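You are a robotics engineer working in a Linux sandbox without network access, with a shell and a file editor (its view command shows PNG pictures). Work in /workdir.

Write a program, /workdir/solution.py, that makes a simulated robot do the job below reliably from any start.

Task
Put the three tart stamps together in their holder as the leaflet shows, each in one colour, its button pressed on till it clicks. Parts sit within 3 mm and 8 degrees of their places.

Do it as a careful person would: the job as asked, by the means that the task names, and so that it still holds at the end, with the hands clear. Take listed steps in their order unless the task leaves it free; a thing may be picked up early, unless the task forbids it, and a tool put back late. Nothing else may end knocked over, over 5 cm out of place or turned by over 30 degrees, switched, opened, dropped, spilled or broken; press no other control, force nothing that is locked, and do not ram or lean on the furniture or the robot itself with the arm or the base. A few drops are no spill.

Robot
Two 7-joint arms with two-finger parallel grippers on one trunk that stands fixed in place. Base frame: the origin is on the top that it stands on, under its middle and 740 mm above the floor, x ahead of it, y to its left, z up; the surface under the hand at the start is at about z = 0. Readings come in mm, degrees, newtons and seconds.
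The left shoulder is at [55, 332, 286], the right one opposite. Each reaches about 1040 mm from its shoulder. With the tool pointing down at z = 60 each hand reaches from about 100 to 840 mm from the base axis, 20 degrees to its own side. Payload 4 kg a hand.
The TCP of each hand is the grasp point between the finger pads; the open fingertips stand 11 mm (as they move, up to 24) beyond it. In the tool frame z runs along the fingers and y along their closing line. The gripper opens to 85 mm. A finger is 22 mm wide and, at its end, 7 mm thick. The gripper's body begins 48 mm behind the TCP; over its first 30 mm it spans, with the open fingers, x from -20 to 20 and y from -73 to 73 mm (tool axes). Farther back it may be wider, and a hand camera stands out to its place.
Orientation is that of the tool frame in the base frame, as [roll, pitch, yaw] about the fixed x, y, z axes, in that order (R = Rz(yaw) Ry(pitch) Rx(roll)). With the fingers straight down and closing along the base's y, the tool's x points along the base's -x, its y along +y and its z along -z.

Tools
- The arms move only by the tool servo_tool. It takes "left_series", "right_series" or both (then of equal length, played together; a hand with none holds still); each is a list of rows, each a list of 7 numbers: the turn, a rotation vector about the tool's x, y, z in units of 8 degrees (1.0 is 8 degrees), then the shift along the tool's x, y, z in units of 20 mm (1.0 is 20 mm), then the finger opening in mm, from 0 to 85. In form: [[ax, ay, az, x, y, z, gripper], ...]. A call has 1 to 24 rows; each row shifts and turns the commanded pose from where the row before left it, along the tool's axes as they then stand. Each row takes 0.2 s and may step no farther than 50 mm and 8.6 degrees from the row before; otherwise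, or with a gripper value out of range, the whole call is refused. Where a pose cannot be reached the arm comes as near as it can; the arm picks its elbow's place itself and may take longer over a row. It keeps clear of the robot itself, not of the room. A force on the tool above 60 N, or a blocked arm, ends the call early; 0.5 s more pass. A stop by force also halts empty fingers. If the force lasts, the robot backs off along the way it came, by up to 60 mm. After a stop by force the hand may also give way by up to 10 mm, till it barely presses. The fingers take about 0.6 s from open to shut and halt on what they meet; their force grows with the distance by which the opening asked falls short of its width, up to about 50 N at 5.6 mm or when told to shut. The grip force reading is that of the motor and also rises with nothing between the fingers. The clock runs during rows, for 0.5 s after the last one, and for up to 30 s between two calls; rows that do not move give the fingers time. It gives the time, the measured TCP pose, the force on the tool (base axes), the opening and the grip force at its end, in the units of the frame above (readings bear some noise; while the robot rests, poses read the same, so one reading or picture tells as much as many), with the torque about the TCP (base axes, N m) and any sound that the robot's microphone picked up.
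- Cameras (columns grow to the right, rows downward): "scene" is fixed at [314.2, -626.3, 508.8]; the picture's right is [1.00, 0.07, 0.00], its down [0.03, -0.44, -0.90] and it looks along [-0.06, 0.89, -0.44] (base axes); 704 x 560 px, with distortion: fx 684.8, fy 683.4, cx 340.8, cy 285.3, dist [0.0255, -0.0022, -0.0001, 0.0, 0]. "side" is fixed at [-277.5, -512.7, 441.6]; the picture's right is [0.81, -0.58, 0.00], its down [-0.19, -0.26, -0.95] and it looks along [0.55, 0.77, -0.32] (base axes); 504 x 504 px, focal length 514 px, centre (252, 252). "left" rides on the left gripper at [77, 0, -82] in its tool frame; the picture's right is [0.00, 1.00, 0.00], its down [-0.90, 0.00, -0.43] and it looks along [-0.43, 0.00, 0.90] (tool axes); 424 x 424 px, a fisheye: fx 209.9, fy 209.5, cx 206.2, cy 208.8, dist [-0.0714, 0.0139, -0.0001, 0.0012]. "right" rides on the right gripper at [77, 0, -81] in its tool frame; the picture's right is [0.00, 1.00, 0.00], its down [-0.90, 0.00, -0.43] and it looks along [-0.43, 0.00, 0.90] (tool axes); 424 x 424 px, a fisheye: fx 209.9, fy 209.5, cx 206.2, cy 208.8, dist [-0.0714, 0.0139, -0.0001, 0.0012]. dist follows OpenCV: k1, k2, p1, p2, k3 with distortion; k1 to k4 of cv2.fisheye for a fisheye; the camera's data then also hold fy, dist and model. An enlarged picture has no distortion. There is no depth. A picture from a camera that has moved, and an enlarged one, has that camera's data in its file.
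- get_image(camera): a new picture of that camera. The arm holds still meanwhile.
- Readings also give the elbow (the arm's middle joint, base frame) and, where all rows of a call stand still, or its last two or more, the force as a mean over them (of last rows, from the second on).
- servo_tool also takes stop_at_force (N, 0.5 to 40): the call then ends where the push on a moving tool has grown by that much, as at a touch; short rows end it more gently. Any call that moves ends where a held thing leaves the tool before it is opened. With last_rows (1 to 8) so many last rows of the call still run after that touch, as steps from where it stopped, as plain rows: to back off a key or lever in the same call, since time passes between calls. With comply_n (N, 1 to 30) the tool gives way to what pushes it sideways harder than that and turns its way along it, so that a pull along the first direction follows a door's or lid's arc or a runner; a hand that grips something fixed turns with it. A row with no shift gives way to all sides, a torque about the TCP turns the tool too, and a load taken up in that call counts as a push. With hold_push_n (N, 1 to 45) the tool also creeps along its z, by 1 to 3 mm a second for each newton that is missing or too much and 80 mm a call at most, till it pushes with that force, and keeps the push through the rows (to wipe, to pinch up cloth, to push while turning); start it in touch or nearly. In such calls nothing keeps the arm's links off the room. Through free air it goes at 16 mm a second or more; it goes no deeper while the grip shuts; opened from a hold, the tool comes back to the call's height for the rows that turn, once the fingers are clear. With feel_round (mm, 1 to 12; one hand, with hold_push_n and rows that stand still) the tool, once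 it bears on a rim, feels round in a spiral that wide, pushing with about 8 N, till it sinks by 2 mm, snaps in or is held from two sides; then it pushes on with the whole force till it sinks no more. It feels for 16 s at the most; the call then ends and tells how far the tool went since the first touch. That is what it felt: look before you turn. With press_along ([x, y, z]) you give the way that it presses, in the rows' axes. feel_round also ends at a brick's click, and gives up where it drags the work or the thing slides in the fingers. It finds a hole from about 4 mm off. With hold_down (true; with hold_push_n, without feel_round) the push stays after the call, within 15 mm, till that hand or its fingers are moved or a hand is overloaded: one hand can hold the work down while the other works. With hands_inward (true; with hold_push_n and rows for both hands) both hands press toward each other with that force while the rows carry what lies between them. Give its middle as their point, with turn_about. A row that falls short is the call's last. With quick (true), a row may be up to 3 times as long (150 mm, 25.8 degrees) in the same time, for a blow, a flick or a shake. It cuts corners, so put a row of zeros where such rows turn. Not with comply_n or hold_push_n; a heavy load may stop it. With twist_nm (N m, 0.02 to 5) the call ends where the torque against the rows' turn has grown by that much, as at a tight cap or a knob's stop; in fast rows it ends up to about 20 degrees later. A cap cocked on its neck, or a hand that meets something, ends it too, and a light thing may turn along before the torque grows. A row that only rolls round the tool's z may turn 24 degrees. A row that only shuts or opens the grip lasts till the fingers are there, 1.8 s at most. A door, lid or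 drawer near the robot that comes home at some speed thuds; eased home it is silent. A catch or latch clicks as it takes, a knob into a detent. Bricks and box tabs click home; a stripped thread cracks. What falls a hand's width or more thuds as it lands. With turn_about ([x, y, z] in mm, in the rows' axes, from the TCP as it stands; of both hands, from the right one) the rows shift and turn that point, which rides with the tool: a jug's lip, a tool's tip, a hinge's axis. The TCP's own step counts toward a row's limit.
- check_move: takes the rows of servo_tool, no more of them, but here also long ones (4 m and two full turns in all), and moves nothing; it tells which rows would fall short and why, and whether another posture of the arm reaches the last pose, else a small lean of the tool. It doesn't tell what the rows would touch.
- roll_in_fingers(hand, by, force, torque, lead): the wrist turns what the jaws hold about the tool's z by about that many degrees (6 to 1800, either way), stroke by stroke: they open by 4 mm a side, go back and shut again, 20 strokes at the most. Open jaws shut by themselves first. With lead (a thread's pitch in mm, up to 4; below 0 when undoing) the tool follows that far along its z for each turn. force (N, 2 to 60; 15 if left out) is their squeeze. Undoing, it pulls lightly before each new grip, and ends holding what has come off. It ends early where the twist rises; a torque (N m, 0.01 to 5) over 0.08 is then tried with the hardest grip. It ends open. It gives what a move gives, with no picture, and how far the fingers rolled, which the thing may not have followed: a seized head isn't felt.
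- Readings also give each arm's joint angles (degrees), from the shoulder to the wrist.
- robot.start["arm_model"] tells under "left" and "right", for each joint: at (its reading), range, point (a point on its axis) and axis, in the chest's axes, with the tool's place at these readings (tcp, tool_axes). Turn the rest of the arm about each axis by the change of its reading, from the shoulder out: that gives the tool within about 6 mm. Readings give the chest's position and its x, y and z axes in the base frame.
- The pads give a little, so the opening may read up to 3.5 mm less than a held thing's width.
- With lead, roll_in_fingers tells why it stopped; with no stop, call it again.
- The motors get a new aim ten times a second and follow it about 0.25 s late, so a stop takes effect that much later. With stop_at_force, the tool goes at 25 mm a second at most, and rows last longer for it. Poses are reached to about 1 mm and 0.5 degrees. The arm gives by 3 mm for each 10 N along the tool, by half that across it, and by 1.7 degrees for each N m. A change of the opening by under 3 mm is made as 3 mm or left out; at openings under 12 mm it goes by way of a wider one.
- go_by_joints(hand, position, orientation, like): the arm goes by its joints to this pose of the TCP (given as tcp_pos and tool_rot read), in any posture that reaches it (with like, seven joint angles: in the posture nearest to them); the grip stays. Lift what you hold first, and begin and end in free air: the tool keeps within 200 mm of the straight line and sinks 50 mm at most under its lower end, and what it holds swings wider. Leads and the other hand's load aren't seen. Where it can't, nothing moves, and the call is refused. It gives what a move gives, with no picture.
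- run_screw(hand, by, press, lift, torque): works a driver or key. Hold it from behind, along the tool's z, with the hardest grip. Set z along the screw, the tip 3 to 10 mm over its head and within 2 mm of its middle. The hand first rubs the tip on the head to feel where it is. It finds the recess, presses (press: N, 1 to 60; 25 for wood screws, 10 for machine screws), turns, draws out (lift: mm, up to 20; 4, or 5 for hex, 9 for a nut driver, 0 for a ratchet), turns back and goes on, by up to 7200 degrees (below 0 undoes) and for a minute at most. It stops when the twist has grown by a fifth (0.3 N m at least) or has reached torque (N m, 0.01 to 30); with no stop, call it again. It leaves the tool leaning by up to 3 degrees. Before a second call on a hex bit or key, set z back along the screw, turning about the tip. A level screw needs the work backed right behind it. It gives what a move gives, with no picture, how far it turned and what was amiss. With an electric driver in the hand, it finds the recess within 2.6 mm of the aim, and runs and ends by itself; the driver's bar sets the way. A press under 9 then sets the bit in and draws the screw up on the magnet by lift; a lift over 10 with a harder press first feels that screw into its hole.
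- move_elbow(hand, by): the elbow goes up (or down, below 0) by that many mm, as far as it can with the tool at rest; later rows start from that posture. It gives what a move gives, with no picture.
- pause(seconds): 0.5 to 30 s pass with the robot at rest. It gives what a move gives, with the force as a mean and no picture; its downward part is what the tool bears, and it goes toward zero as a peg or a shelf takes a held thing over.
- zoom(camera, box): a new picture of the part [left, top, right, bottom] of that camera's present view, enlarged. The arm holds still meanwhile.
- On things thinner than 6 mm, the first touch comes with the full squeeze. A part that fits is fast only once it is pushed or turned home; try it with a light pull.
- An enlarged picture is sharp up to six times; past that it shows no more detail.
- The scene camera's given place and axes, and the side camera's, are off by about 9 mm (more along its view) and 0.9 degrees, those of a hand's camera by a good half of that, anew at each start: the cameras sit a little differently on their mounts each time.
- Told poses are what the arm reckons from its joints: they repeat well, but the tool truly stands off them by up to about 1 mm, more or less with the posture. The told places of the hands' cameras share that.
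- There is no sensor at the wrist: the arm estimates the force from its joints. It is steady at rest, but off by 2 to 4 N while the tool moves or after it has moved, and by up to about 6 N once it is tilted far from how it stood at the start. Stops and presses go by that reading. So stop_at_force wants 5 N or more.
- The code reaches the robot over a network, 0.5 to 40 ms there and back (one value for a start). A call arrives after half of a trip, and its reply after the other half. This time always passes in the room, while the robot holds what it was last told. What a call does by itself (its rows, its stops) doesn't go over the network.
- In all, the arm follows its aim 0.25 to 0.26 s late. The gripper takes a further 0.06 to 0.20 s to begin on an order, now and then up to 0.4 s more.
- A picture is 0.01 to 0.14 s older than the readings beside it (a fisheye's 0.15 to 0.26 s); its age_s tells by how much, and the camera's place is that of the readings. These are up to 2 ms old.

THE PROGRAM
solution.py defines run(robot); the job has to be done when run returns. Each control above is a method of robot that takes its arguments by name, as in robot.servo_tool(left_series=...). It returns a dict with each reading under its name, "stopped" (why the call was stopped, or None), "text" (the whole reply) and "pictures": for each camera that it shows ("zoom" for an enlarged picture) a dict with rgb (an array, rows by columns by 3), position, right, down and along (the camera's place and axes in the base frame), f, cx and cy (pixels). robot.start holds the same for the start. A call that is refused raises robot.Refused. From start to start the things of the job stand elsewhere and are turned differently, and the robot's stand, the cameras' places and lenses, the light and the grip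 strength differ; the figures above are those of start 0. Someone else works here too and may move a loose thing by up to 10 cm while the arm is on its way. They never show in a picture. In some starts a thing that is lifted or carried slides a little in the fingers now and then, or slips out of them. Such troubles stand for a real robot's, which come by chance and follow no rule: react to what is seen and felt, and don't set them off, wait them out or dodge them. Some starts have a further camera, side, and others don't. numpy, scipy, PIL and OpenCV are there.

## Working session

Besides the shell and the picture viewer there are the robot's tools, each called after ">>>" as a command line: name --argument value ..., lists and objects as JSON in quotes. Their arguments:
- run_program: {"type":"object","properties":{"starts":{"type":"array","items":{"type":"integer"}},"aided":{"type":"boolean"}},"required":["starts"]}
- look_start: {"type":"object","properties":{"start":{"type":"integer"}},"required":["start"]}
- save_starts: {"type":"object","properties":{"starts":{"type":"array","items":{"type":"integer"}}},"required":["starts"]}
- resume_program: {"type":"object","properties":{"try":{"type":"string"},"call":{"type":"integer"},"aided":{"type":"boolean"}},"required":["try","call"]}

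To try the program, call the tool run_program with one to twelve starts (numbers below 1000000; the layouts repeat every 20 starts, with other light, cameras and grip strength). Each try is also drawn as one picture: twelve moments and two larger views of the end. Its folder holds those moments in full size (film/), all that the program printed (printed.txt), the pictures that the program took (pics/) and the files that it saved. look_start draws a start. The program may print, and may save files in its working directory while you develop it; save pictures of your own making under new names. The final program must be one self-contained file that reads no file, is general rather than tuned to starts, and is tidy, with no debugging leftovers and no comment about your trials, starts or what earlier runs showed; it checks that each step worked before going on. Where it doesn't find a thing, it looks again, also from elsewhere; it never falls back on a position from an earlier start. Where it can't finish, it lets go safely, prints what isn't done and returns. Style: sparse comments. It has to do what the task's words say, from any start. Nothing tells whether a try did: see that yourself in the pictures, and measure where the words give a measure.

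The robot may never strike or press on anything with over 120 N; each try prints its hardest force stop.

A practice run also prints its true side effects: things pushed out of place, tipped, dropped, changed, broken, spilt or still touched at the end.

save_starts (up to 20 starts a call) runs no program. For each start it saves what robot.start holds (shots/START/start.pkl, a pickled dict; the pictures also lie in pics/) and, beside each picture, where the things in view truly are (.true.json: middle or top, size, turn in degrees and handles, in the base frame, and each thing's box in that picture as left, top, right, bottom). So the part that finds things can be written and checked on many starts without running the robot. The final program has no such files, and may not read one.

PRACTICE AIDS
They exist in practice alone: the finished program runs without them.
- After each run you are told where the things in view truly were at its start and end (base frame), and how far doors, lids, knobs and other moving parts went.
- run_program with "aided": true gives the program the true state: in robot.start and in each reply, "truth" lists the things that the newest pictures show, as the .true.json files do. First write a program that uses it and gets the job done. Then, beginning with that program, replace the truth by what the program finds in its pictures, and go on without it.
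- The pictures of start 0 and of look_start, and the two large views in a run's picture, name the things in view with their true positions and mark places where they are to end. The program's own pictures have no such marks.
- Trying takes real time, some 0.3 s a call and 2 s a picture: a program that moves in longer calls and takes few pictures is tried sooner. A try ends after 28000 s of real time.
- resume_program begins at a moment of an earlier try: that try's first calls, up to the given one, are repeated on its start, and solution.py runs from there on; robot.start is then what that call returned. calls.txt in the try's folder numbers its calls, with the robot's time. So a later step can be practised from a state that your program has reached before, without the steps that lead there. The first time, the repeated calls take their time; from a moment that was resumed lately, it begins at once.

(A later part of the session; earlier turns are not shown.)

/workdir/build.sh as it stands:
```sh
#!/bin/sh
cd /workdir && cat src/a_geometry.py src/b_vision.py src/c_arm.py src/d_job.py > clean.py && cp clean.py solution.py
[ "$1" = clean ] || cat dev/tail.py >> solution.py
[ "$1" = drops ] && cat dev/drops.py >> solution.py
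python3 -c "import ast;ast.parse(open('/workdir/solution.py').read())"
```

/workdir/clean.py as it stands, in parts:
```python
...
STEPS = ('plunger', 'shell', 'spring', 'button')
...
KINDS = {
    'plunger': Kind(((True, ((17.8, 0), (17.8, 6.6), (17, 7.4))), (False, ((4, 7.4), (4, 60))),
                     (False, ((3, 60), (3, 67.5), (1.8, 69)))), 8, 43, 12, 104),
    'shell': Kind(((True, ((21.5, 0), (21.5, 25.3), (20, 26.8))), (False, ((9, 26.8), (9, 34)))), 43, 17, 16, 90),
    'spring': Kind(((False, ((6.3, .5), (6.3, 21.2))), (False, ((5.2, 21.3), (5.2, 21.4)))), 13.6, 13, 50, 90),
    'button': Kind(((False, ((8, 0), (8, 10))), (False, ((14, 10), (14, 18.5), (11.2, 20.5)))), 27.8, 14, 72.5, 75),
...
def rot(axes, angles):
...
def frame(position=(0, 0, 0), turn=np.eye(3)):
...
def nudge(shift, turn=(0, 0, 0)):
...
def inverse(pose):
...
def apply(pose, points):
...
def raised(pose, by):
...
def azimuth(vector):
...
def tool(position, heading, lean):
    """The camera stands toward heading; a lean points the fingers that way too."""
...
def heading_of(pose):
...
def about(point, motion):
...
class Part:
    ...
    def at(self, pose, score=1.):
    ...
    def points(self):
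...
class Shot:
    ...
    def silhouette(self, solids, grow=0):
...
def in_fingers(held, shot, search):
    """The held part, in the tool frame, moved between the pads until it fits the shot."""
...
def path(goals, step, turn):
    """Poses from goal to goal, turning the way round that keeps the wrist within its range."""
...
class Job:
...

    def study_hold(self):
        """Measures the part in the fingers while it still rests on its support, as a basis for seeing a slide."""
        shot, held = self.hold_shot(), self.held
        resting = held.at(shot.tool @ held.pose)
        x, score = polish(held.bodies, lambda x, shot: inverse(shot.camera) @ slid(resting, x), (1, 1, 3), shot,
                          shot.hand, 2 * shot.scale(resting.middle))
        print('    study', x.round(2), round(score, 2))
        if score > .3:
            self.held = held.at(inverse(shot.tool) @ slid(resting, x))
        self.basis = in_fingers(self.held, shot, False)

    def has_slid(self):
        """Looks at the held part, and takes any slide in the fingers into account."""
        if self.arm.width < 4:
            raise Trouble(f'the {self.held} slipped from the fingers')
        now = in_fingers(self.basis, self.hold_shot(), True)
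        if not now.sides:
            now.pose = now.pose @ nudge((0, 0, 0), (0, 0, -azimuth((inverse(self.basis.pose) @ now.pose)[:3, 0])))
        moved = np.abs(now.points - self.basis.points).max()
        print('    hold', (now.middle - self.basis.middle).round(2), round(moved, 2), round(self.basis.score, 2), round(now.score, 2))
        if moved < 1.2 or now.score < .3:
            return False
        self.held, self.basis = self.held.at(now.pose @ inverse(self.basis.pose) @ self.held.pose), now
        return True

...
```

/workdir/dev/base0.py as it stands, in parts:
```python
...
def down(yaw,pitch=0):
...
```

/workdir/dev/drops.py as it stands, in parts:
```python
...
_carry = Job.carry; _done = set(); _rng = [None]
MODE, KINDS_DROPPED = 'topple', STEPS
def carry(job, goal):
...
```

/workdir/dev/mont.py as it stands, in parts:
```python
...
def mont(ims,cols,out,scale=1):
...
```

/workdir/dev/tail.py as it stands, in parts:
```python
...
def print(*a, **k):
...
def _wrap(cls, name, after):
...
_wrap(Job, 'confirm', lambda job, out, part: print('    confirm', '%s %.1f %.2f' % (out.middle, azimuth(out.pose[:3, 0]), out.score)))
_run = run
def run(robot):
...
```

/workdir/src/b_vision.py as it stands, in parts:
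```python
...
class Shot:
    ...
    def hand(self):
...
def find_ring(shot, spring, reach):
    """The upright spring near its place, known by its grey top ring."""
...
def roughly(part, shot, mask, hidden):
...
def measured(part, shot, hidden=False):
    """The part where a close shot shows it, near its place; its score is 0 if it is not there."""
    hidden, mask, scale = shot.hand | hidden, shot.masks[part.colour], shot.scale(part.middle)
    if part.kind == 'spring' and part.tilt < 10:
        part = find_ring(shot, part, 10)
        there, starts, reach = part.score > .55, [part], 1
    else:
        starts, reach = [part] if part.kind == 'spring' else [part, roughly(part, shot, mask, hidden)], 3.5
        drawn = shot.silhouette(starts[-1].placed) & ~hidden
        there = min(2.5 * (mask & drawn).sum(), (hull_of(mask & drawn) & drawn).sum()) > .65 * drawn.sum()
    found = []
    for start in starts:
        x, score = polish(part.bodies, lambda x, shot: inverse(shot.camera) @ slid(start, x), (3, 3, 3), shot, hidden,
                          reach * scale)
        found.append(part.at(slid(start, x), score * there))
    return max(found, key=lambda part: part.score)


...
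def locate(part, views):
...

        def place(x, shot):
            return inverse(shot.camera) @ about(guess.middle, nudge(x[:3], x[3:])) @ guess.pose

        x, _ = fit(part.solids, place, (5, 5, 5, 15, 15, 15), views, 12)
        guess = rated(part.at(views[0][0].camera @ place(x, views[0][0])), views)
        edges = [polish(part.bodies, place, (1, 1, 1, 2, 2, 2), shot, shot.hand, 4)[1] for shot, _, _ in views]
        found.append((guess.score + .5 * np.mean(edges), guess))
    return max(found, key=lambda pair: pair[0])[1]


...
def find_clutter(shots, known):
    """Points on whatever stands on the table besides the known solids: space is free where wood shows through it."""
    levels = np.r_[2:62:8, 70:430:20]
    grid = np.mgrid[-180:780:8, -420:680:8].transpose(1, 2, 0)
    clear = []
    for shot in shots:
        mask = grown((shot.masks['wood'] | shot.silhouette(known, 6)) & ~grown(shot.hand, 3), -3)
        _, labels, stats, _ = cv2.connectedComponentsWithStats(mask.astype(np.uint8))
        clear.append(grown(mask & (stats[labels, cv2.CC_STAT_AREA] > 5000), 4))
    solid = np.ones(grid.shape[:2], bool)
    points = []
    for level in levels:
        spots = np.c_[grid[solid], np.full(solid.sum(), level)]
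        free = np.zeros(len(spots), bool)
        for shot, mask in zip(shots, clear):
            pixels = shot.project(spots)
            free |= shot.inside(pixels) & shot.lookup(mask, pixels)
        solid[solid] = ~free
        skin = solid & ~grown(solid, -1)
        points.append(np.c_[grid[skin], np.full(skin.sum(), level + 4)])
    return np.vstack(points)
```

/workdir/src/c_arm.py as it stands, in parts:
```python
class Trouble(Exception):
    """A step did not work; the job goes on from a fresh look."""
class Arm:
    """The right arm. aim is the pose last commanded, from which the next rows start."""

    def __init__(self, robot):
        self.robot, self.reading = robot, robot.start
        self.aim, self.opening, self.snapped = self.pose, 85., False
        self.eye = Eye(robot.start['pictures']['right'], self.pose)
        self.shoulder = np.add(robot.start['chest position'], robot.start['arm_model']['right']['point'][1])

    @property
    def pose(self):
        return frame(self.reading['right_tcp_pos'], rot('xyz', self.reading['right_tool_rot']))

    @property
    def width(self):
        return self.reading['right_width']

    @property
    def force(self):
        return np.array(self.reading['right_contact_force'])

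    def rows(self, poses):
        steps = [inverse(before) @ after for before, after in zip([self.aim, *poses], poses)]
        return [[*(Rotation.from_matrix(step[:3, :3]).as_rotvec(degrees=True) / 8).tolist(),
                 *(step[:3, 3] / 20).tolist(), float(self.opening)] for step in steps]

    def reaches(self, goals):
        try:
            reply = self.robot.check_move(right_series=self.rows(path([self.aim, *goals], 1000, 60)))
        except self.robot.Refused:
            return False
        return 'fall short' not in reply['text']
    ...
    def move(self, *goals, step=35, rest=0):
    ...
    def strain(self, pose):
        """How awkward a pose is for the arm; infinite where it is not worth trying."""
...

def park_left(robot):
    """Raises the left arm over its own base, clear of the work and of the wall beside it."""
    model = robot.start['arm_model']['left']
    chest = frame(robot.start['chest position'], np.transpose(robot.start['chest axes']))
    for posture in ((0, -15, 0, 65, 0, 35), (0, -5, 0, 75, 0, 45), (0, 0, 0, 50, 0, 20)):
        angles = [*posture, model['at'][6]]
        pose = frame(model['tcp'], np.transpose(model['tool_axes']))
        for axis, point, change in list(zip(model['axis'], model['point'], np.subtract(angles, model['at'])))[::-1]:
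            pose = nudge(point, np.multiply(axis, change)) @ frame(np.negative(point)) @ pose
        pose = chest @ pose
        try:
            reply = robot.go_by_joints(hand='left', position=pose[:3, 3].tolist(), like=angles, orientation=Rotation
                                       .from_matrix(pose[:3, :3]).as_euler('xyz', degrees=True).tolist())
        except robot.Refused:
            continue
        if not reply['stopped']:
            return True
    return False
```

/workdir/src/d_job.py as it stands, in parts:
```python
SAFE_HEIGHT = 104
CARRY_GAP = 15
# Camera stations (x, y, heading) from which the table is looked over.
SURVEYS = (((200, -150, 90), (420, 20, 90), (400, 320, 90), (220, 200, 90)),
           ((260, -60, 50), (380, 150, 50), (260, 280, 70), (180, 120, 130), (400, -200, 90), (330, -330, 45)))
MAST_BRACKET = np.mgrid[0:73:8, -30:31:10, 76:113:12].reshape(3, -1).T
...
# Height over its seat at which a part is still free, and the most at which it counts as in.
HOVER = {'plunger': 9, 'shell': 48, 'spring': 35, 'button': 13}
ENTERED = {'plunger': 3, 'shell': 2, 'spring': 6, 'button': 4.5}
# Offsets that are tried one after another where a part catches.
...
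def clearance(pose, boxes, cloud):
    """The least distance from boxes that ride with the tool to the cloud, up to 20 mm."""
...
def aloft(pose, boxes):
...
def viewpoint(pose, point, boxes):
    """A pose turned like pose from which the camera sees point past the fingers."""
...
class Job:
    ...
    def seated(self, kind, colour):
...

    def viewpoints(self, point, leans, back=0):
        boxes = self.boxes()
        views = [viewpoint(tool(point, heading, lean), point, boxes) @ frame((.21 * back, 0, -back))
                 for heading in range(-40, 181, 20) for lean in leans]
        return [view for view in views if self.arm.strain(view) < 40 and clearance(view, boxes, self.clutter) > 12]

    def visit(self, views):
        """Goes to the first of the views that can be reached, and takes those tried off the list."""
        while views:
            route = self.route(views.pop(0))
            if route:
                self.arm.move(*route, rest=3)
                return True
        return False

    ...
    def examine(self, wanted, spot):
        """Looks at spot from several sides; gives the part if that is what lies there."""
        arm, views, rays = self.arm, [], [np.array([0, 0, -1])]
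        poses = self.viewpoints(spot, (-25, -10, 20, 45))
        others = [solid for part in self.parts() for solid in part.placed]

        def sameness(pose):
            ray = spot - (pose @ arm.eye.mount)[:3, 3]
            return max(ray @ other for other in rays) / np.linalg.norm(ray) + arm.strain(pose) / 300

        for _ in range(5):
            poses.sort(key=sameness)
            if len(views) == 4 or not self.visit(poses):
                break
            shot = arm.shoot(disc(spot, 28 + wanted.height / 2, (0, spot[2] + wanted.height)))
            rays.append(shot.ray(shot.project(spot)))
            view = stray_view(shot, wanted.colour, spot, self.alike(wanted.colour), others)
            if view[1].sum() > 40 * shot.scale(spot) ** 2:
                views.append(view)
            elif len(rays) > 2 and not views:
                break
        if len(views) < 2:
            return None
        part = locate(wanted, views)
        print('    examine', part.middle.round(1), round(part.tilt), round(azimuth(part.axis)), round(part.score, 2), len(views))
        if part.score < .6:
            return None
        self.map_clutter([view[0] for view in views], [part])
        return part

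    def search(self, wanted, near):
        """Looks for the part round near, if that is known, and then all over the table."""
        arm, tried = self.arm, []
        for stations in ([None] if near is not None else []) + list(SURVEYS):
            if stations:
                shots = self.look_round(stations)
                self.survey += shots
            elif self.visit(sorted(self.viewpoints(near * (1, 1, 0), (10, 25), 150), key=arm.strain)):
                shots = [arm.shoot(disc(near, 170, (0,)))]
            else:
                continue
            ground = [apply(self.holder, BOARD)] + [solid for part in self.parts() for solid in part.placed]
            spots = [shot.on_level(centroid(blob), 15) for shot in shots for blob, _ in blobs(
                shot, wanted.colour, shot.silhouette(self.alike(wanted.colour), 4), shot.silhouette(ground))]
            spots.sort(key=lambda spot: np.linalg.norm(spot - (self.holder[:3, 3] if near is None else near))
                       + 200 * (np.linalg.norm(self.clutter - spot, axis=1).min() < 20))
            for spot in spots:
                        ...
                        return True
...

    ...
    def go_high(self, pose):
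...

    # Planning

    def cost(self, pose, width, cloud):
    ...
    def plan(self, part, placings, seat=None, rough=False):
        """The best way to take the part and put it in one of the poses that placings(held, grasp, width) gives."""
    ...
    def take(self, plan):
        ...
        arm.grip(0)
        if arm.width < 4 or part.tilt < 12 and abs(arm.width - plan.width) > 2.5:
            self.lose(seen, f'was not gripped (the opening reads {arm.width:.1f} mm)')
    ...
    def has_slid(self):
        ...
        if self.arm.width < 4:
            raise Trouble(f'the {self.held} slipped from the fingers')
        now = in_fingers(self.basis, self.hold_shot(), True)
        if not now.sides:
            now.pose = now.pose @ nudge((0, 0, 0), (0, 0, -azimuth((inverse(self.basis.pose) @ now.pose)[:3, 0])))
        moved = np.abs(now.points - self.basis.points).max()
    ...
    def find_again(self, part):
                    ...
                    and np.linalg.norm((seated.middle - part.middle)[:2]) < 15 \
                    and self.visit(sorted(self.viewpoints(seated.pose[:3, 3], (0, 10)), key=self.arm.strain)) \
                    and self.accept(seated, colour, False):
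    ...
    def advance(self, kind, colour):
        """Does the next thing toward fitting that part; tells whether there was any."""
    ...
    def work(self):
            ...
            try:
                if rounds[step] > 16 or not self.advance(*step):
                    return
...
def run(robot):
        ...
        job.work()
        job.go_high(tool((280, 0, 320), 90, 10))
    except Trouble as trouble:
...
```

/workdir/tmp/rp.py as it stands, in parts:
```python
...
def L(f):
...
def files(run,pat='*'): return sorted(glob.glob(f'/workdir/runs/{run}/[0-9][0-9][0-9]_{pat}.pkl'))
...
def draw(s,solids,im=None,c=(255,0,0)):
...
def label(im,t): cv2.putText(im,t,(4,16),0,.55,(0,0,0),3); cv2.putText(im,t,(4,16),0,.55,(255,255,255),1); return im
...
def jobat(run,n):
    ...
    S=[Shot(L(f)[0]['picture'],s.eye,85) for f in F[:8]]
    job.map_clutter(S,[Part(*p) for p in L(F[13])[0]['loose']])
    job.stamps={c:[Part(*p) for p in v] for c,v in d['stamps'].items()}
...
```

View /workdir/tmp/a.png

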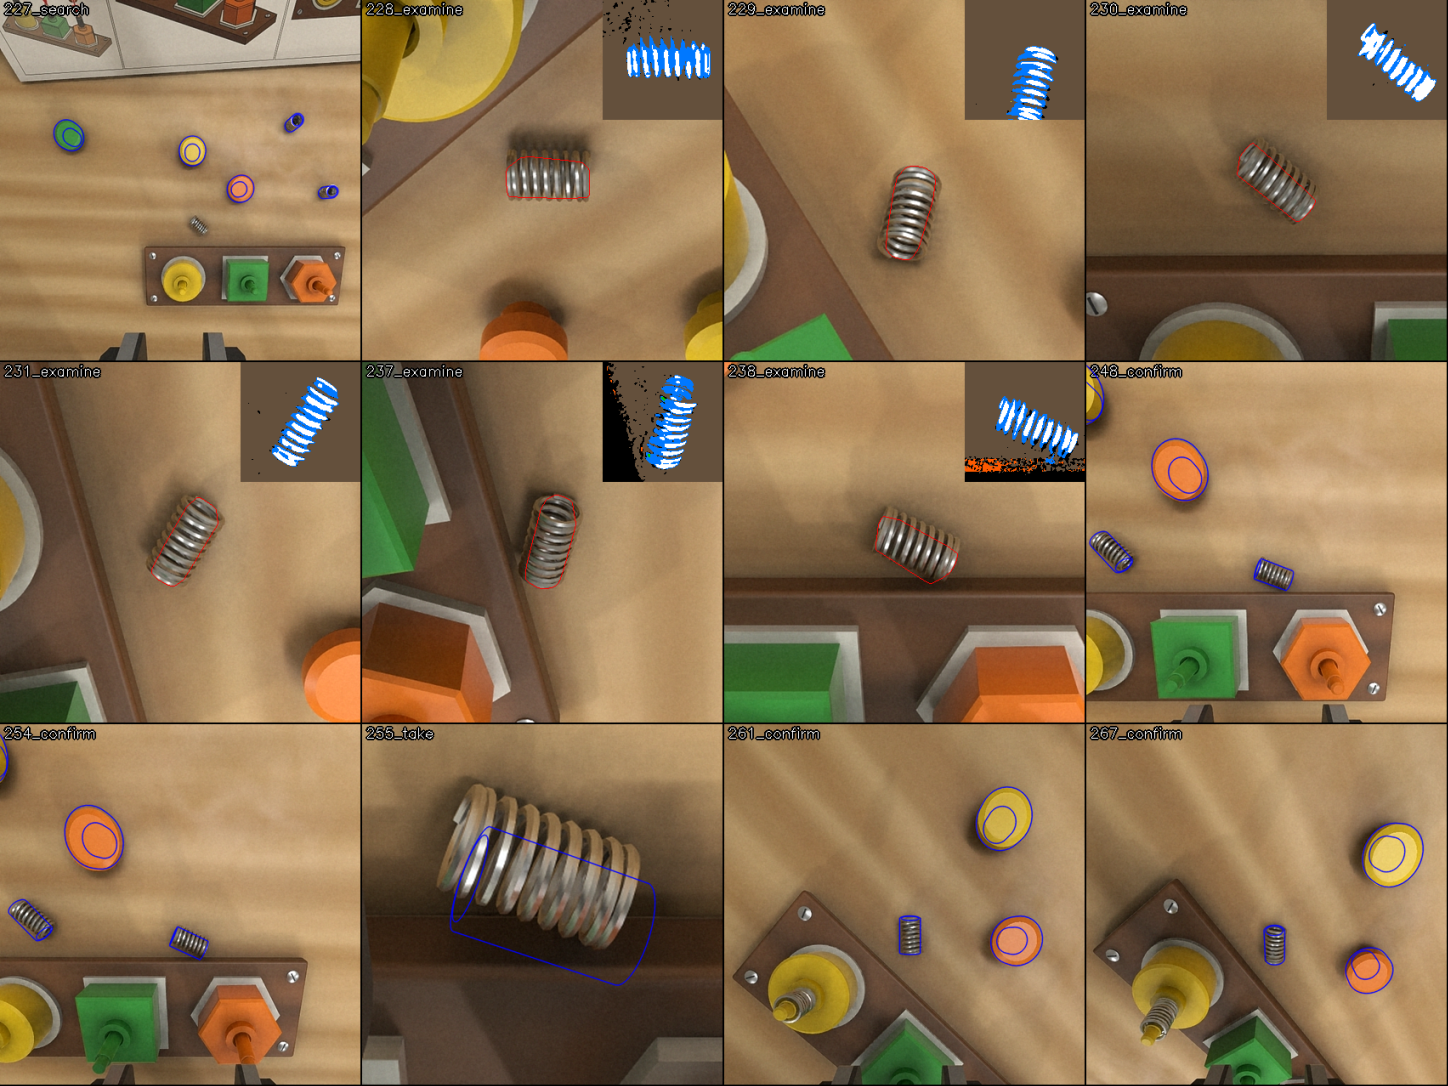

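```bash
cd /workdir/tmp && cat > t18.py <<'E'
from rp import *
def edges(s):
    g=cv2.GaussianBlur(np.log(s.rgb.astype(np.float32).mean(2)+20),(0,0),2)
    return np.dstack([cv2.Sobel(g,-1,1,0),cv2.Sobel(g,-1,0,1)])
rows=[]
for run in sorted(glob.glob('/workdir/runs/01[3-9]_*')):
    run=os.path.basename(run); base=None
    for f in files(run):
        if 'study_hold' in f: base=L(f)
        elif 'has_slid' in f and base:
            d,s=L(f); d0,s0=base
            if not d.get('truth') or not d.get('basis'): continue
            b=Part(*d['basis']); h=Part(*d['held'])
            def rel(d,s):
                T=min([t for t in d['truth'] if h.kind in t['name']],key=lambda t:np.linalg.norm(t['centre']-s.tool[:3,3]))
                return apply(inverse(s.tool),T['centre']),T['tilt'],T['yaw']-heading_of(s.tool)
            r0,r1=rel(d0,s0),rel(d,s)
            # warp the first picture into the second
            R=(inverse(s0.tool)@s0.told)[:3,:3].T@(inverse(s.tool)@s.told)[:3,:3]
            K=lambda s:np.array([[s.focal,0,s.centre[0]],[0,s.focal,s.centre[1]],[0,0,1]])
            Hm=K(s0)@R@np.linalg.inv(K(s))
            class W: rgb=cv2.warpPerspective(s0.rgb,Hm,(424,424),flags=cv2.INTER_LINEAR|cv2.WARP_INVERSE_MAP)
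            h0=Part(*d0['held'])
            m=s.silhouette(h0.at(s.tool@h0.pose).placed,3)&~s.hand
            a,c=edges(W)[m].ravel(),edges(s)[m].ravel()
            rows.append((h.kind,round(float(a@c/np.sqrt(a@a*(c@c))),2),round(float(np.linalg.norm(r1[0]-r0[0])),1),r1[1],run[:3]+run[-2:]+':'+os.path.basename(f)[:3]))
            base=None
for k in STEPS:
    r=sorted(x[1:] for x in rows if x[0]==k); print(k,len(r),r[:9],'median',r[len(r)//2][0]); print('   slid',[x for x in r if x[1]>2.5 or x[2]>3])
E
python3 t18.py
```

```text
plunger 34 [(0.29, 5.5, 0, '01558:029'), (0.34, 1.2, 0, '01450:022'), (0.42, 1.3, 0, '01747:017'), (0.43, 0.5, 0, '01640:029'), (0.43, 1.2, 0, '01747:031'), (0.48, 0.5, 0, '01945:056'), (0.49, 0.6, 0, '01845:042'), (0.49, 0.8, 0, '01747:024'), (0.49, 0.9, 0, '01547:028')] median 0.65
   slid [(0.29, 5.5, 0, '01558:029'), (0.86, 2.6, 0, '01758:031'), (0.89, 3.2, 0, '01658:029')]
shell 30 [(0.28, 1.0, 0, '01558:036'), (0.32, 0.6, 0, '01552:059'), (0.36, 0.3, 0, '01658:035'), (0.38, 2.3, 0, '01558:048'), (0.42, 0.4, 0, '01945:190'), (0.49, 0.7, 0, '01747:052'), (0.5, 2.7, 1, '01758:052'), (0.52, 0.7, 0, '01640:047'), (0.53, 0.3, 1, '01456:054')] median 0.63
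   slid [(0.5, 2.7, 1, '01758:052')]
spring 30 [(0.09, 1.6, 0, '01456:072'), (0.18, 1.6, 0, '01658:060'), (0.36, 0.9, 0, '01747:074'), (0.54, 1.2, 0, '01552:078'), (0.55, 0.4, 0, '01640:059'), (0.56, 0.8, 0, '01547:058'), (0.64, 0.7, 1, '01640:066'), (0.7, 0.7, 0, '01547:064'), (0.7, 1.0, 1, '01758:074')] median 0.75
   slid []
button 26 [(0.28, 0.6, 0, '01552:084'), (0.38, 0.5, 0, '01456:079'), (0.39, 2.1, 0, '01558:078'), (0.41, 0.6, 0, '01552:090'), (0.41, 1.2, 0, '01456:085'), (0.42, 0.9, 0, '01658:072'), (0.44, 1.1, 0, '01758:081'), (0.45, 1.1, 0, '01450:071'), (0.47, 0.6, 0, '01658:084')] median 0.56
   slid []
```

```bash
cd /workdir/tmp && cat > t19.py <<'E'
from rp import *
ims=[]
for run,lo,hi in (('017_start47',55,70),('019_start45',241,248)):
    for f in files(run)[lo:hi]:
        if 'study' in f or 'has_slid' in f:
            d,s=L(f); T=min([t for t in d['truth'] if 'spring' in t['name']],key=lambda t:np.linalg.norm(t['centre']-s.tool[:3,3]))
            h=Part(*d['held']); im=draw(s,h.at(s.tool@h.pose).placed,None,(0,0,255)); txt=os.path.basename(f)[:7]
            if 'has_slid' in f:
                b=Part(*d['basis']); n=in_fingers(b,s,True); u=in_fingers(b,s,False); im=draw(s,n.at(s.tool@n.pose).placed,im); txt+=' %.2f %.2f'%(u.score,n.score)
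            print(txt,apply(inverse(s.tool),T['centre']),T['tilt'],h.middle)
            ims.append(label(im,txt))
mont(ims,4,'/workdir/tmp/a.png',.85)
E
python3 t19.py
```

```text
058_stu [ 0.26 -0.69 18.21] 0 [-0.21 -0.   18.34]
059_has 0.58 0.63 [-0.2  -0.75 17.72] 0 [-0.14 -0.12 18.35]
061_has 0.64 0.64 [-0.49 -0.45 18.24] 7 [-1.38 -0.18 22.  ]
066_stu [-0.79 -0.84 19.83] 0 [-1.11 -0.   20.22]
067_has 0.64 0.69 [-1.17 -1.2  19.54] 0 [-0.96 -0.29 20.27]
244_stu [-0.89  0.78 20.55] 0 [-1.41  0.   21.47]
245_has 0.65 0.65 [-0.64  0.52 20.  ] 0 [-1.43  0.1  21.46]
```

View /workdir/tmp/a.png

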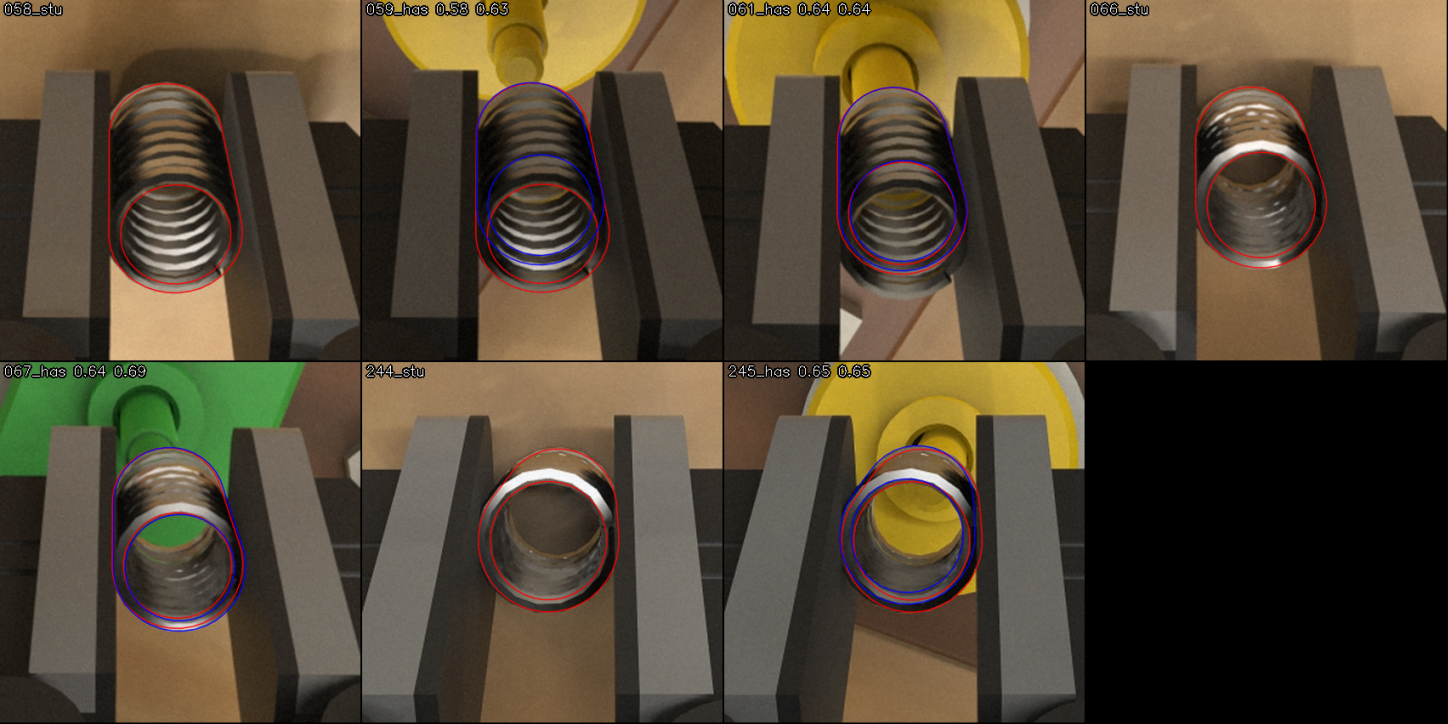

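```bash
cd /workdir && python3 - <<'E'
p='src/d_job.py'; s=open(p).read()
def rep(a,b,n=1):
    global s
    assert s.count(a)>=1,a
    s=s.replace(a,b) if n==0 else s.replace(a,b,n)
rep("""SURVEYS = (((200, -150, 90), (420, 20, 90), (400, 320, 90), (220, 200, 90)),
           ((260, -60, 50), (380, 150, 50), (260, 280, 70), (180, 120, 130), (400, -200, 90), (330, -330, 45)))""",
"""SURVEYS = (((200, -150, 90), (400, -200, 90), (420, 20, 90), (400, 320, 90), (220, 200, 90)),
           ((260, -60, 50), (380, 150, 50), (260, 280, 70), (180, 120, 130), (330, -330, 45)))""")
rep("'spring': 35, 'button': 13}","'spring': 42, 'button': 13}")
rep("'spring': 6, 'button': 4.5}","'spring': 14, 'button': 4.5}")
a=s.index("    def viewpoints(self"); b=s.index("    def visit(self")
s=s[:a]+'''    def usable(self, views):
        boxes = self.boxes()
        return sorted((view for view in views if self.arm.strain(view) < 40 and clearance(view, boxes, self.clutter) > 12),
                      key=self.arm.strain)

    def overhead(self, point, back=0):
        return self.usable(viewpoint(tool(point, heading, lean), point, self.boxes()) @ frame((.21 * back, 0, -back))
                           for heading in range(-40, 181, 20) for lean in (0, 10, 25))

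    def round_about(self, point):
        """Poses from which the camera sees point at a slant, past the hand."""
        views, mount, boxes = [], self.arm.eye.mount, self.boxes()
        for heading, lean, way in product(range(-20, 161, 30), (0, 20), range(0, 360, 30)):
            view = aloft(tool((0, 0, 0), heading, lean), boxes)
            camera = (view @ mount)[:3, 3]
            ray = -camera[2] * (rot('z', way) @ (.65, 0, 1))
            view = frame((point - ray - camera) * (1, 1, 0)) @ view
            line = point - np.linspace(0, .8, 20)[:, None] * ray
            if ray @ (view @ mount)[:3, 2] > .76 * np.linalg.norm(ray) and clearance(view, boxes[:7], line) > 19:
                views.append(view)
        return self.usable(views)

'''+s[b:]
rep("poses = self.viewpoints(spot, (-25, -10, 20, 45))","poses = self.round_about(spot)")
rep("""            return max(ray @ other for other in rays) / np.linalg.norm(ray) + arm.strain(pose) / 300
""","""            effort = arm.strain(pose) + abs(heading_of(pose) - heading_of(arm.aim)) / 10
            return max(ray @ other for other in rays) / np.linalg.norm(ray) + effort / 200
""")
rep("self.visit(sorted(self.viewpoints(near * (1, 1, 0), (10, 25), 150), key=arm.strain))","self.visit(self.overhead(near * (1, 1, 0), 150))")
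rep("self.visit(sorted(self.viewpoints(seated.pose[:3, 3], (0, 10)), key=self.arm.strain))","self.visit(self.overhead(seated.pose[:3, 3]))")
rep("""    # Planning
""","""    def unwind(self):
        \"\"\"Brings a contorted arm back to its usual posture, high over the table.\"\"\"
        arm = self.arm
        if not arm.contorted:
            return
        for rise in (420 - arm.aim[2, 3], 150, 60):
            for inward in (1, .5, 0):
                way = [raised(arm.aim, max(0, min(rise, 420 - arm.aim[2, 3])))]
                way.append(frame(inward * (HUB - way[0])[:3, 3] * (1, 1, 0)) @ way[0])
                if arm.reaches(way):
                    arm.move(*way)
                    if arm.swing(HUB):
                        return

    # Planning
""")
rep("CARRY_GAP = 15\n","CARRY_GAP = 15\nHUB = tool((270, 20, 420), 60, 0)\n")
rep("if arm.width < 4 or part.tilt < 12 and abs(arm.width - plan.width) > 2.5:","if arm.width < 4 or part.tilt < 12 and not KINDS[part.kind].width - 2.5 < arm.width < plan.width + 2.5:")
rep("""            raise Trouble(f'the {self.held} slipped from the fingers')
""","""            raise Trouble(f'the {self.held} slipped from the fingers')
        if self.held.kind == 'spring':
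            return False  # its coils look too much alike; it is seated by touch
""")
rep("""                if rounds[step] > 16 or not self.advance(*step):""","""                self.unwind()
                if rounds[step] > 30 or not self.advance(*step):""")
rep("""        job.go_high(tool((280, 0, 320), 90, 10))""","""        job.unwind()
        job.go_high(HUB)""")
open(p,'w').write(s)

p='src/c_arm.py'; s=open(p).read()
rep("""    def rows(self, poses):""","""    @property
    def contorted(self):
        angles = self.reading['right_joint angles']
        return angles[5] < 10 or abs(angles[4]) > 100 or abs(angles[2]) > 55

    def swing(self, goal):
        \"\"\"Goes to goal by the joints, with the elbow up and the wrist bent down.\"\"\"
        facing = azimuth(goal[:3, 3] - self.shoulder)
        reply = go_by_joints(self.robot, 'right', goal, [facing, 15, 0, 70, 0, 95, 90 + facing - heading_of(goal)])
        if reply:
            self.reading = reply
            self.aim = self.pose if reply['stopped'] else goal
        return reply is not None

    def rows(self, poses):""")
a=s.index("        pose = chest @ pose\n")
s=s[:a]+"""        reply = go_by_joints(robot, 'left', chest @ pose, angles)
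        if reply and not reply['stopped']:
            return
"""
rep("def park_left(robot):","""def go_by_joints(robot, hand, pose, like):
    orientation = Rotation.from_matrix(pose[:3, :3]).as_euler('xyz', degrees=True).tolist()
    try:
        return robot.go_by_joints(hand=hand, position=pose[:3, 3].tolist(), orientation=orientation,
                                  like=[float(angle) for angle in like])
    except robot.Refused:
        return None


def park_left(robot):""")
open(p,'w').write(s)

p='src/b_vision.py'; s=open(p).read()
rep("""    if part.kind == 'spring' and part.tilt < 10:
        part = find_ring(shot, part, 10)
        there, starts, reach = part.score > .55, [part], 1
    else:
        starts, reach = [part] if part.kind == 'spring' else [part, roughly(part, shot, mask, hidden)], 3.5
""","""    if part.kind == 'spring' and part.tilt > 10:
        drawn = shot.silhouette(part.placed) & ~hidden
        return part.at(part.pose, float((mask & drawn).sum() > .12 * drawn.sum()))
    if part.kind == 'spring':
        part = find_ring(shot, part, 10)
        there, starts, reach = part.score > .55, [part], 1
    else:
        starts, reach = [part, roughly(part, shot, mask, hidden)], 3.5
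""")
rep("""    return max(found, key=lambda pair: pair[0])[1]
""","""    return at_rest(max(found, key=lambda pair: pair[0])[1])


def at_rest(part):
    \"\"\"The part, set level if it is nearly so, and on the table if it is nearly there.\"\"\"
    tilts = ((0, 4), (180, 6)) if part.kind != 'spring' else ((0, 15), (90, 22))
    for tilt, slack in tilts:
        if abs(part.tilt - tilt) < slack:
            turn = rot('z', azimuth(part.axis))[:, 1] * (tilt - part.tilt)
            part = part.at(about(part.middle, nudge((0, 0, 0), turn)) @ part.pose, part.score)
    foot = part.points[:, 2].min()
    return part.at(raised(part.pose, -foot), part.score) if foot < 3.5 else part
""")
rep("np.mgrid[-180:780:8, -420:680:8]","np.mgrid[-180:780:5, -420:680:5]")
open(p,'w').write(s)
p='dev/tail.py'; s=open(p).read()
s=s.replace("_run = run","""_wrap(Arm, 'swing', lambda arm, out, goal: print('    swing', out, np.round(arm.reading['right_joint angles']).astype(int).tolist(), 'call', _calls[0]))
_unwind = Job.unwind
def unwind(job):
    if job.arm.contorted: print('    contorted', np.round(job.arm.reading['right_joint angles']).astype(int).tolist())
    _unwind(job)
Job.unwind = unwind
_run = run""")
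open(p,'w').write(s)
E
sed -i "s/F\[:8\]\]/F[:12] if 'look_round' in f]/; s/L(F\[13\])/L(F[15])/" tmp/rp.py
cd tmp && cat > t20.py <<'E'
from rp import *
t=time.time(); job,S,d=jobat('019_start45',228); print(len(job.clutter),time.time()-t)
job.arm.opening=85
for spot in ((360,195,10),(100,60,10),(480,450,10),(150,400,10),(520,-110,10),(200,-200,10)):
    spot=np.array(spot,float); t=time.time(); V=job.round_about(spot)
    print(spot,len(V),sorted({int(round(azimuth((v@job.arm.eye.mount)[:3,3]-spot)/30)*30) for v in V}),round(time.time()-t,1))
print(heading_of(frame((0,0,0),rot('xyz',(179.9,-.1,-180)))),azimuth(np.array([374.4,30.9])-job.arm.shoulder[:2]))
E
python3 t20.py
```

```text
19889 1.0247364044189453
[360. 195.  10.] 56 [-150, -120, -90, -60, -30, 30, 60, 90, 120, 150, 180] 0.1
[100.  60.  10.] 31 [-90, -60, -30, 0, 30, 60, 90, 120] 0.1
[480. 450.  10.] 11 [-150, -120, -90, 180] 0.0
[150. 400.  10.] 17 [-90, -60, -30, 0] 0.1
[ 520. -110.   10.] 13 [0, 30, 120, 150] 0.1
[ 200. -200.   10.] 6 [60, 90, 120] 0.1
179.99982546698618 49.584384269645156
```

```bash
cd /workdir && sed -i 's/90 + facing - heading_of(goal)/heading_of(goal) - facing/' src/c_arm.py && sed -i "s/MODE, KINDS_DROPPED = 'topple'/MODE, KINDS_DROPPED = 'mixed'/" dev/drops.py && ./build.sh drops
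```

```text
(no output)
```

>>> run_program --starts '[46]' --aided true

```text
start 46: the program ran to its end; ended at 2251 s after 1681 calls; force stops 0; side effects: none; picture: runs/020_start46/film.png
truly, at the start (base frame, mm): yellow stamp plunger middle [298.0, 17.0, 34.0], turned -15.0 degrees; yellow stamp shell middle [461.0, 263.0, 17.0], turned -147.0 degrees; stamp spring middle [381.0, 96.0, 11.0], turned 166.0 degrees; green stamp plunger middle [293.0, 444.0, 34.0], turned 116.0 degrees; green stamp shell middle [427.0, 71.0, 17.0], turned 92.0 degrees; stamp spring middle [393.0, 227.0, 11.0], turned -82.0 degrees; orange stamp plunger middle [202.0, 244.0, 34.0], turned -35.0 degrees; orange stamp shell middle [157.0, 163.0, 17.0], turned -151.0 degrees; stamp spring middle [487.0, 182.0, 11.0], turned 47.0 degrees; yellow stamp button middle [88.0, 116.0, 10.0], turned 34.0 degrees; green stamp button middle [436.0, -14.0, 10.0], turned -38.0 degrees; orange stamp button middle [385.0, 333.0, 10.0], turned -27.0 degrees; brass thumb nut middle [370.0, -97.0, 9.0], turned -90.0 degrees; bearing block middle [280.0, -104.0, 15.0], turned -90.0 degrees; brass thumb nut middle [370.0, -155.0, 9.0], turned -90.0 degrees; bearing block middle [280.0, -156.0, 15.0], turned -90.0 degrees
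truly, at the end (base frame, mm): yellow stamp plunger middle [300.0, 263.0, 46.0], turned -135.0 degrees; yellow stamp shell middle [300.0, 263.0, 33.0], turned -149.0 degrees; stamp spring middle [300.0, 118.0, 61.0], turned -31.0 degrees; green stamp plunger middle [302.0, 191.0, 50.0], turned 93.0 degrees; green stamp shell middle [303.0, 191.0, 33.0], turned -177.0 degrees; stamp spring middle [300.0, 263.0, 61.0], turned -41.0 degrees; orange stamp plunger middle [300.0, 118.0, 46.0], turned -30.0 degrees; orange stamp shell middle [300.0, 118.0, 33.0], turned -150.0 degrees; stamp spring middle [302.0, 191.0, 61.0], turned 48.0 degrees; yellow stamp button middle [300.0, 263.0, 83.0], turned 37.0 degrees; green stamp button middle [301.0, 191.0, 86.0], turned 58.0 degrees; orange stamp button middle [300.0, 118.0, 83.0], turned 26.0 degrees; bearing block middle [280.0, -104.0, 15.0], turned -90.0 degrees; brass thumb nut middle [370.0, -97.0, 9.0], turned -90.0 degrees; bearing block middle [280.0, -156.0, 15.0], turned -90.0 degrees
Trouble: forced drop
Trouble: forced drop
Trouble: the green plunger was not gripped (the opening reads 0.0 mm)
Trouble: the green plunger was not gripped (the opening reads 0.0 mm)
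Trouble: the orange plunger is not where it was
Trouble: forced drop
Trouble: forced drop
Trouble: forced drop
Trouble: forced drop
Trouble: forced drop
Trouble: forced drop
Trouble: the steel spring is not where it was
Trouble: forced drop
Trouble: the part slipped from the fingers
Trouble: the steel spring is not where it was
Trouble: forced drop
Trouble: forced drop
Trouble: forced drop
All three stamps are put together.
real s 1989 calls 1681 shots 333
```

```bash
cd /workdir && python3 dev/sum.py '020*' | cut -c1-400
```

```text
# 020_start46
   !! parts found 13
   ypl c42 s15 seat h105>105 l10>10 z 57 | ## DROP yellow plunger topple [288. 101. 95.] | truth yellow plunger [141, 112, 11] 138 104 call 63 | contorted [-12, 52, -63, 124, -19, 9, 92] | swing True [57, 13, -3, 71, 0, 96, 1] call 68 | examine [412. 70.3 17.1] 116 -127 0.12 3 | X3 | examine [140.8 110.7 11. ] 104 44 0.79 4
   ypl c105 s29 RIGHT h44>120 l-30>65 z 30 | truth yellow plunger [141, 113, 57] 107 27 call 117 | ** in hand off by [ 4.2 2.1 19.8] tilt 8 call 118 tcp [243. 103. 87.] w 7.9 | E1 | ** in hand off by [ 0.1 4.4 19.8] tilt 40 call 119 tcp [190. 23. 64.] w 7.9 | E2 | truth yellow plunger [161, 89, 34] -132 0 call 121 | E1 | contorted [-25, 90, -79, 135, 72, 20, 28] | swing True [57, 13, -2, 71, 0, 96
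   gpl c176 s43 seat h60>123 l30>30 z 55 | truth green plunger [293, 200, 99] 170 8 call 193 | ## DROP green plunger end [299. 188. 91.] | truth green plunger [221, 256, 11] 8 104 call 195 | placed [-0.31 0.25] 5.6 0.0 | examine [221.2 254.7 11. ] 104 98 0.77 4
   gpl c218 s53 RIGHT h98>100 l-10>-10 z 34 | Trouble: the green plunger was not gripped (the opening reads 0.0 mm) | examine [220.3 253.8 11.1] 104 99 0.78 4
   gpl c249 s60 RIGHT h99>100 l-10>-10 z 34 | Trouble: the green plunger was not gripped (the opening reads 0.0 mm) | examine [219. 253. 11.] 104 99 0.78 4
   gpl c277 s67 RIGHT None
   gpl c280 s67 ROUGH h-15>-20 l-20>-20 z 21 | truth green plunger [219, 277, 11] 17 105 call 292 | truth orange plunger [178, 277, 34] -18 0 call 292 | ** in hand off by [ 6.8 -23.5 20.3] tilt 98 call 294 tcp [221. 249. 109.] w 9.9 | truth green plunger [229, -35, 11] -19 104 call 297 | examine [228.7 -36.7 11.3] 105 71 0.83 4
   gpl c317 s74 RIGHT h71>140 l-38>67 z 29 | E4 | truth green plunger [200, 21, 34] 50 0 call 334 | E1 | contorted [-21, 90, -80, 113, 28, 47, 81] | swing True [56, 13, -4, 70, 1, 96, 0] call 338 | examine [198.5 19.8 34.5] 0 -25 0.88 4
   opl c386 s88 seat h15>19 l0>0 z 57 | Trouble: the orange plunger is not where it was | examine [178.3 274.8 34.5] 0 -96 0.92 4
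   opl c412 s95 seat h90>78 l10>10 z 57 | ## DROP orange plunger end [300. 115. 42.] | !! call 436 557.2 ['stopped in row 6 (right hand): the held thing left the tool; the commanded pose is now the measured one'] | truth orange plunger [293, 139, 25] 36 100 call 436 | examine [291.4 138.2 22.5] 100 110 0.86 4
   opl c457 s104 RIGHT h110>100 l0>-4 z 47 | truth orange plunger [240, 4, 11] 33 104 call 472 | examine [238. 2.8 11.2] 105 101 0.77 4
   opl c491 s111 RIGHT h101>120 l-38>67 z 29 | E3 | truth orange plunger [180, 62, 34] -30 0 call 509 | E1 | contorted [-20, 85, -73, 133, 58, 11, 42] | swing True [57, 13, -2, 71, 0, 96, 1] call 513 | examine [178.6 60.4 34.5] 0 -5 0.92 4
   ysh c566 s125 seat h45>44 l20>20 z 28 | ## DROP yellow shell route [406. 261. 53.] | truth yellow shell [401, 263, 17] -148 0 call 587 | examine [400.8 260.6 17. ] 0 -45 0.93 4
   gsh c653 s142 seat h1>89 l10>10 z 29 | ## DROP green shell route [300. 187. 101.] | truth green plunger [302, 189, 50] 86 2 call 674
   osh c683 s147 seat h88>89 l0>0 z 29 | ## DROP orange shell route [266. 125. 99.] | truth orange shell [181, 106, 22] -91 90 call 705 | examine [179.7 104.1 21.8] 91 177 0.88 4
   osh c725 s156 RIGHT h177>120 l-20>62 z 32 | E3 | truth orange shell [180, 42, 17] -151 0 call 741 | contorted [-18, 76, -68, 135, 32, 5, 65] | swing True [57, 13, -2, 71, 0, 96, 1] call 745 | examine [178.8 40. 17. ] 0 -171 0.93 4
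   osh c763 s163 seat h88>89 l0>-0 z 29 | ** in hand off by [ 3.8 1.6 -0. ] tilt 0 call 779 tcp [178. 38. 50.] w 43.1 | t28.5 | t28.7 | t0.0
   ssp c809 s171 seat h15>14 l10>10 z 29 | X1 | ## DROP steel spring topple [410. 233. 76.] | examine [372.1 222.2 10.2] 0 98 0.87 4
   ssp c853 s180 seat h0>9 l10>10 z 29 | truth spring [373, 226, 11] -50 180 call 866 | t-0.1 | truth spring [301, 263, 61] -41 180 call 876
   ssp c883 s186 seat h15>12 l10>10 z 29 | ## DROP steel spring route [347. 136. 56.] | truth spring [345, 115, 7] 175 90 call 904 | examine [344.1 113.9 6.3] 90 -92 0.7 4
   ssp c964 s201 seat h30>49 l-20>-20 z 30 | Trouble: the steel spring is not where it was | examine [ 291.2 -105.5 26.8] 90 -2 0.68 4
   ssp c988 s208 RIGHT None
   ssp c991 s208 ROUGH h0>20 l10>10 z 29 | truth spring [419, 82, 7] -163 90 call 1006 | examine [417. 79.7 6.3] 90 -72 0.77 4
   ssp c1025 s215 RIGHT h108>80 l-30>60 z 30 | truth spring [421, 142, 11] 160 180 call 1040 | contorted [-3, 58, -50, 122, 25, -24, 38] | swing True [57, 13, -3, 71, 1, 96, 1] call 1044 | examine [420.3 140.6 10.2] 0 69 0.84 4
   ssp c1062 s222 seat h30>46 l10>10 z 29 | ## DROP steel spring topple [400. 145. 75.] | truth spring [350, 114, 7] 122 90 call 1085 | contorted [101, 44, 47, 126, 0, -22, -42] | swing True [58, 13, 0, 71, 0, 96, 1] call 1091 | examine [348.6 112.2 6.3] 90 -151 0.7 4
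   ssp c1109 s231 RIGHT h29>0 l10>10 z 33 | !! call 1118 1454.2 ['stopped in row 3 (right hand): the held thing left the tool; the commanded pose is now the measured one'] | truth spring [355, 114, 7] 120 90 call 1118 | Trouble: the part slipped from the fingers | truth spring [359, 109, 7] -59 90 call 1119
   ssp c1123 s233 RIGHT h29>0 l10>10 z 33 | Trouble: the steel spring is not where it was | examine [358.3 105.8 6.3] 90 -149 0.7 4
   ssp c1146 s239 RIGHT h31>0 l10>10 z 29 | truth spring [181, 42, 7] -91 90 call 1163 | examine [179.5 38.8 6.3] 90 -3 0.72 4
   ssp c1182 s246 RIGHT h-3>80 l-38>52 z 29 | truth spring [420, 81, 11] -50 180 call 1198 | contorted [21, 38, -6, 125, 68, -41, -18] | swing True [57, 13, -2, 70, 1, 96, 0] call 1202 | examine [418.4 79.3 10.2] 0 -50 0.85 4
   ssp c1220 s253 seat h30>48 l10>10 z 29 | t0.1 | truth spring [300, 118, 61] -32 180 call 1245
   ybu c1252 s259 seat h135>133 l0>0 z 28 | truth yellow button [85, 117, 10] 34 0 call 1268 | ## DROP yellow button route [200. 192. 18.] | ** in hand off by [ 2.2 2.1 18.9] tilt 0 call 1274 tcp [201. 193. 46.] w 0.0 | truth yellow button [200, 195, 10] 32 0 call 1275 | examine [200. 194.2 11.5] 10 -100 0.9 4
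   gbu c1346 s276 seat h75>75 l10>10 z 28 | study [-1.01 0.68 -1.82] 0.34 | ## DROP green button end [302. 188. 103.] | truth green button [356, 184, 12] 1 59 call 1366 | placed [-1.91 -3.5 ] 0 0.18 | examine [355.4 182. 12.3] 61 0 0.91 4
   gbu c1389 s286 RIGHT h0>60 l0>61 z 30 | truth green button [421, 62, 10] 60 0 call 1407 | contorted [63, 51, 43, 142, 36, -82, -26] | swing True [60, 13, 1, 70, 0, 96, 1] call 1411 | examine [420.5 59.8 11.1] 7 -122 0.92 4
   gbu c1429 s293 seat h45>43 l10>3 z 28 | study [-0.81 0.67 -1.76] 0.36 | t10.3 | t10.9 | t4.7 | truth green plunger [304, 192, 50] 92 2 call 1474 | t4.7 | t4.7 | t4.3 | snap 24.9 N | truth green button [301, 191, 86] 58 2 call 1493
   obu c1500 s302 seat h75>94 l20>20 z 29 | study [-0.99 0.43 -1.64] 0.35 | ## DROP orange button route [357. 266. 90.] | truth orange button [330, 426, 10] 56 180 call 1521 | examine [331.4 424.7 10.3] 180 -79 0.91 4
   obu c1542 s311 RIGHT h45>140 l50>-43 z 27 | ** in hand off by [ 1.1 -5.3 1.5] tilt 180 call 1555 tcp [322. 414. 58.] w 27.9 | ** in hand off by [4.8 1. 1.1] tilt 112 call 1556 tcp [252. 115. 103.] w 27.9 | ** in hand off by [5.4 1.1 0.5] tilt 88 call 1557 tcp [227. 11. 42.] w 27.9 | truth orange button [236, 0, 14] 50 90 call 1559 | contorted [51, 70, -76, 98, -112, -117, 175] | X9 | examine [2
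   obu c1591 s318 RIGHT h-39>20 l-30>62 z 29 | truth orange button [419, 43, 10] 28 0 call 1610 | contorted [102, 53, 42, 138, -32, -42, -33] | swing True [59, 13, 0, 71, 0, 96, 1] call 1614 | examine [417.9 41.3 11.1] 7 -97 0.89 4
   obu c1632 s325 seat h90>88 l0>-6 z 28 | t6.7 | hold [-1.12 0.09 2.05] 2.42 0.45 0.54 | ** in hand off by [ 3.7 1.8 -2.4] tilt 2 call 1661 tcp [300. 117. 109.] w 27.5 | t-0.6 | snap 37.3 N | All three stamps are put together.
   ok ypl:t0.3 gpl:t-0.1 opl:t-0.4 ysh:t28.5,t28.6,t-0.0 ssp:t25.6,t-0.5 ybu:t6.9,t7.8,t0.8,16.9N
```

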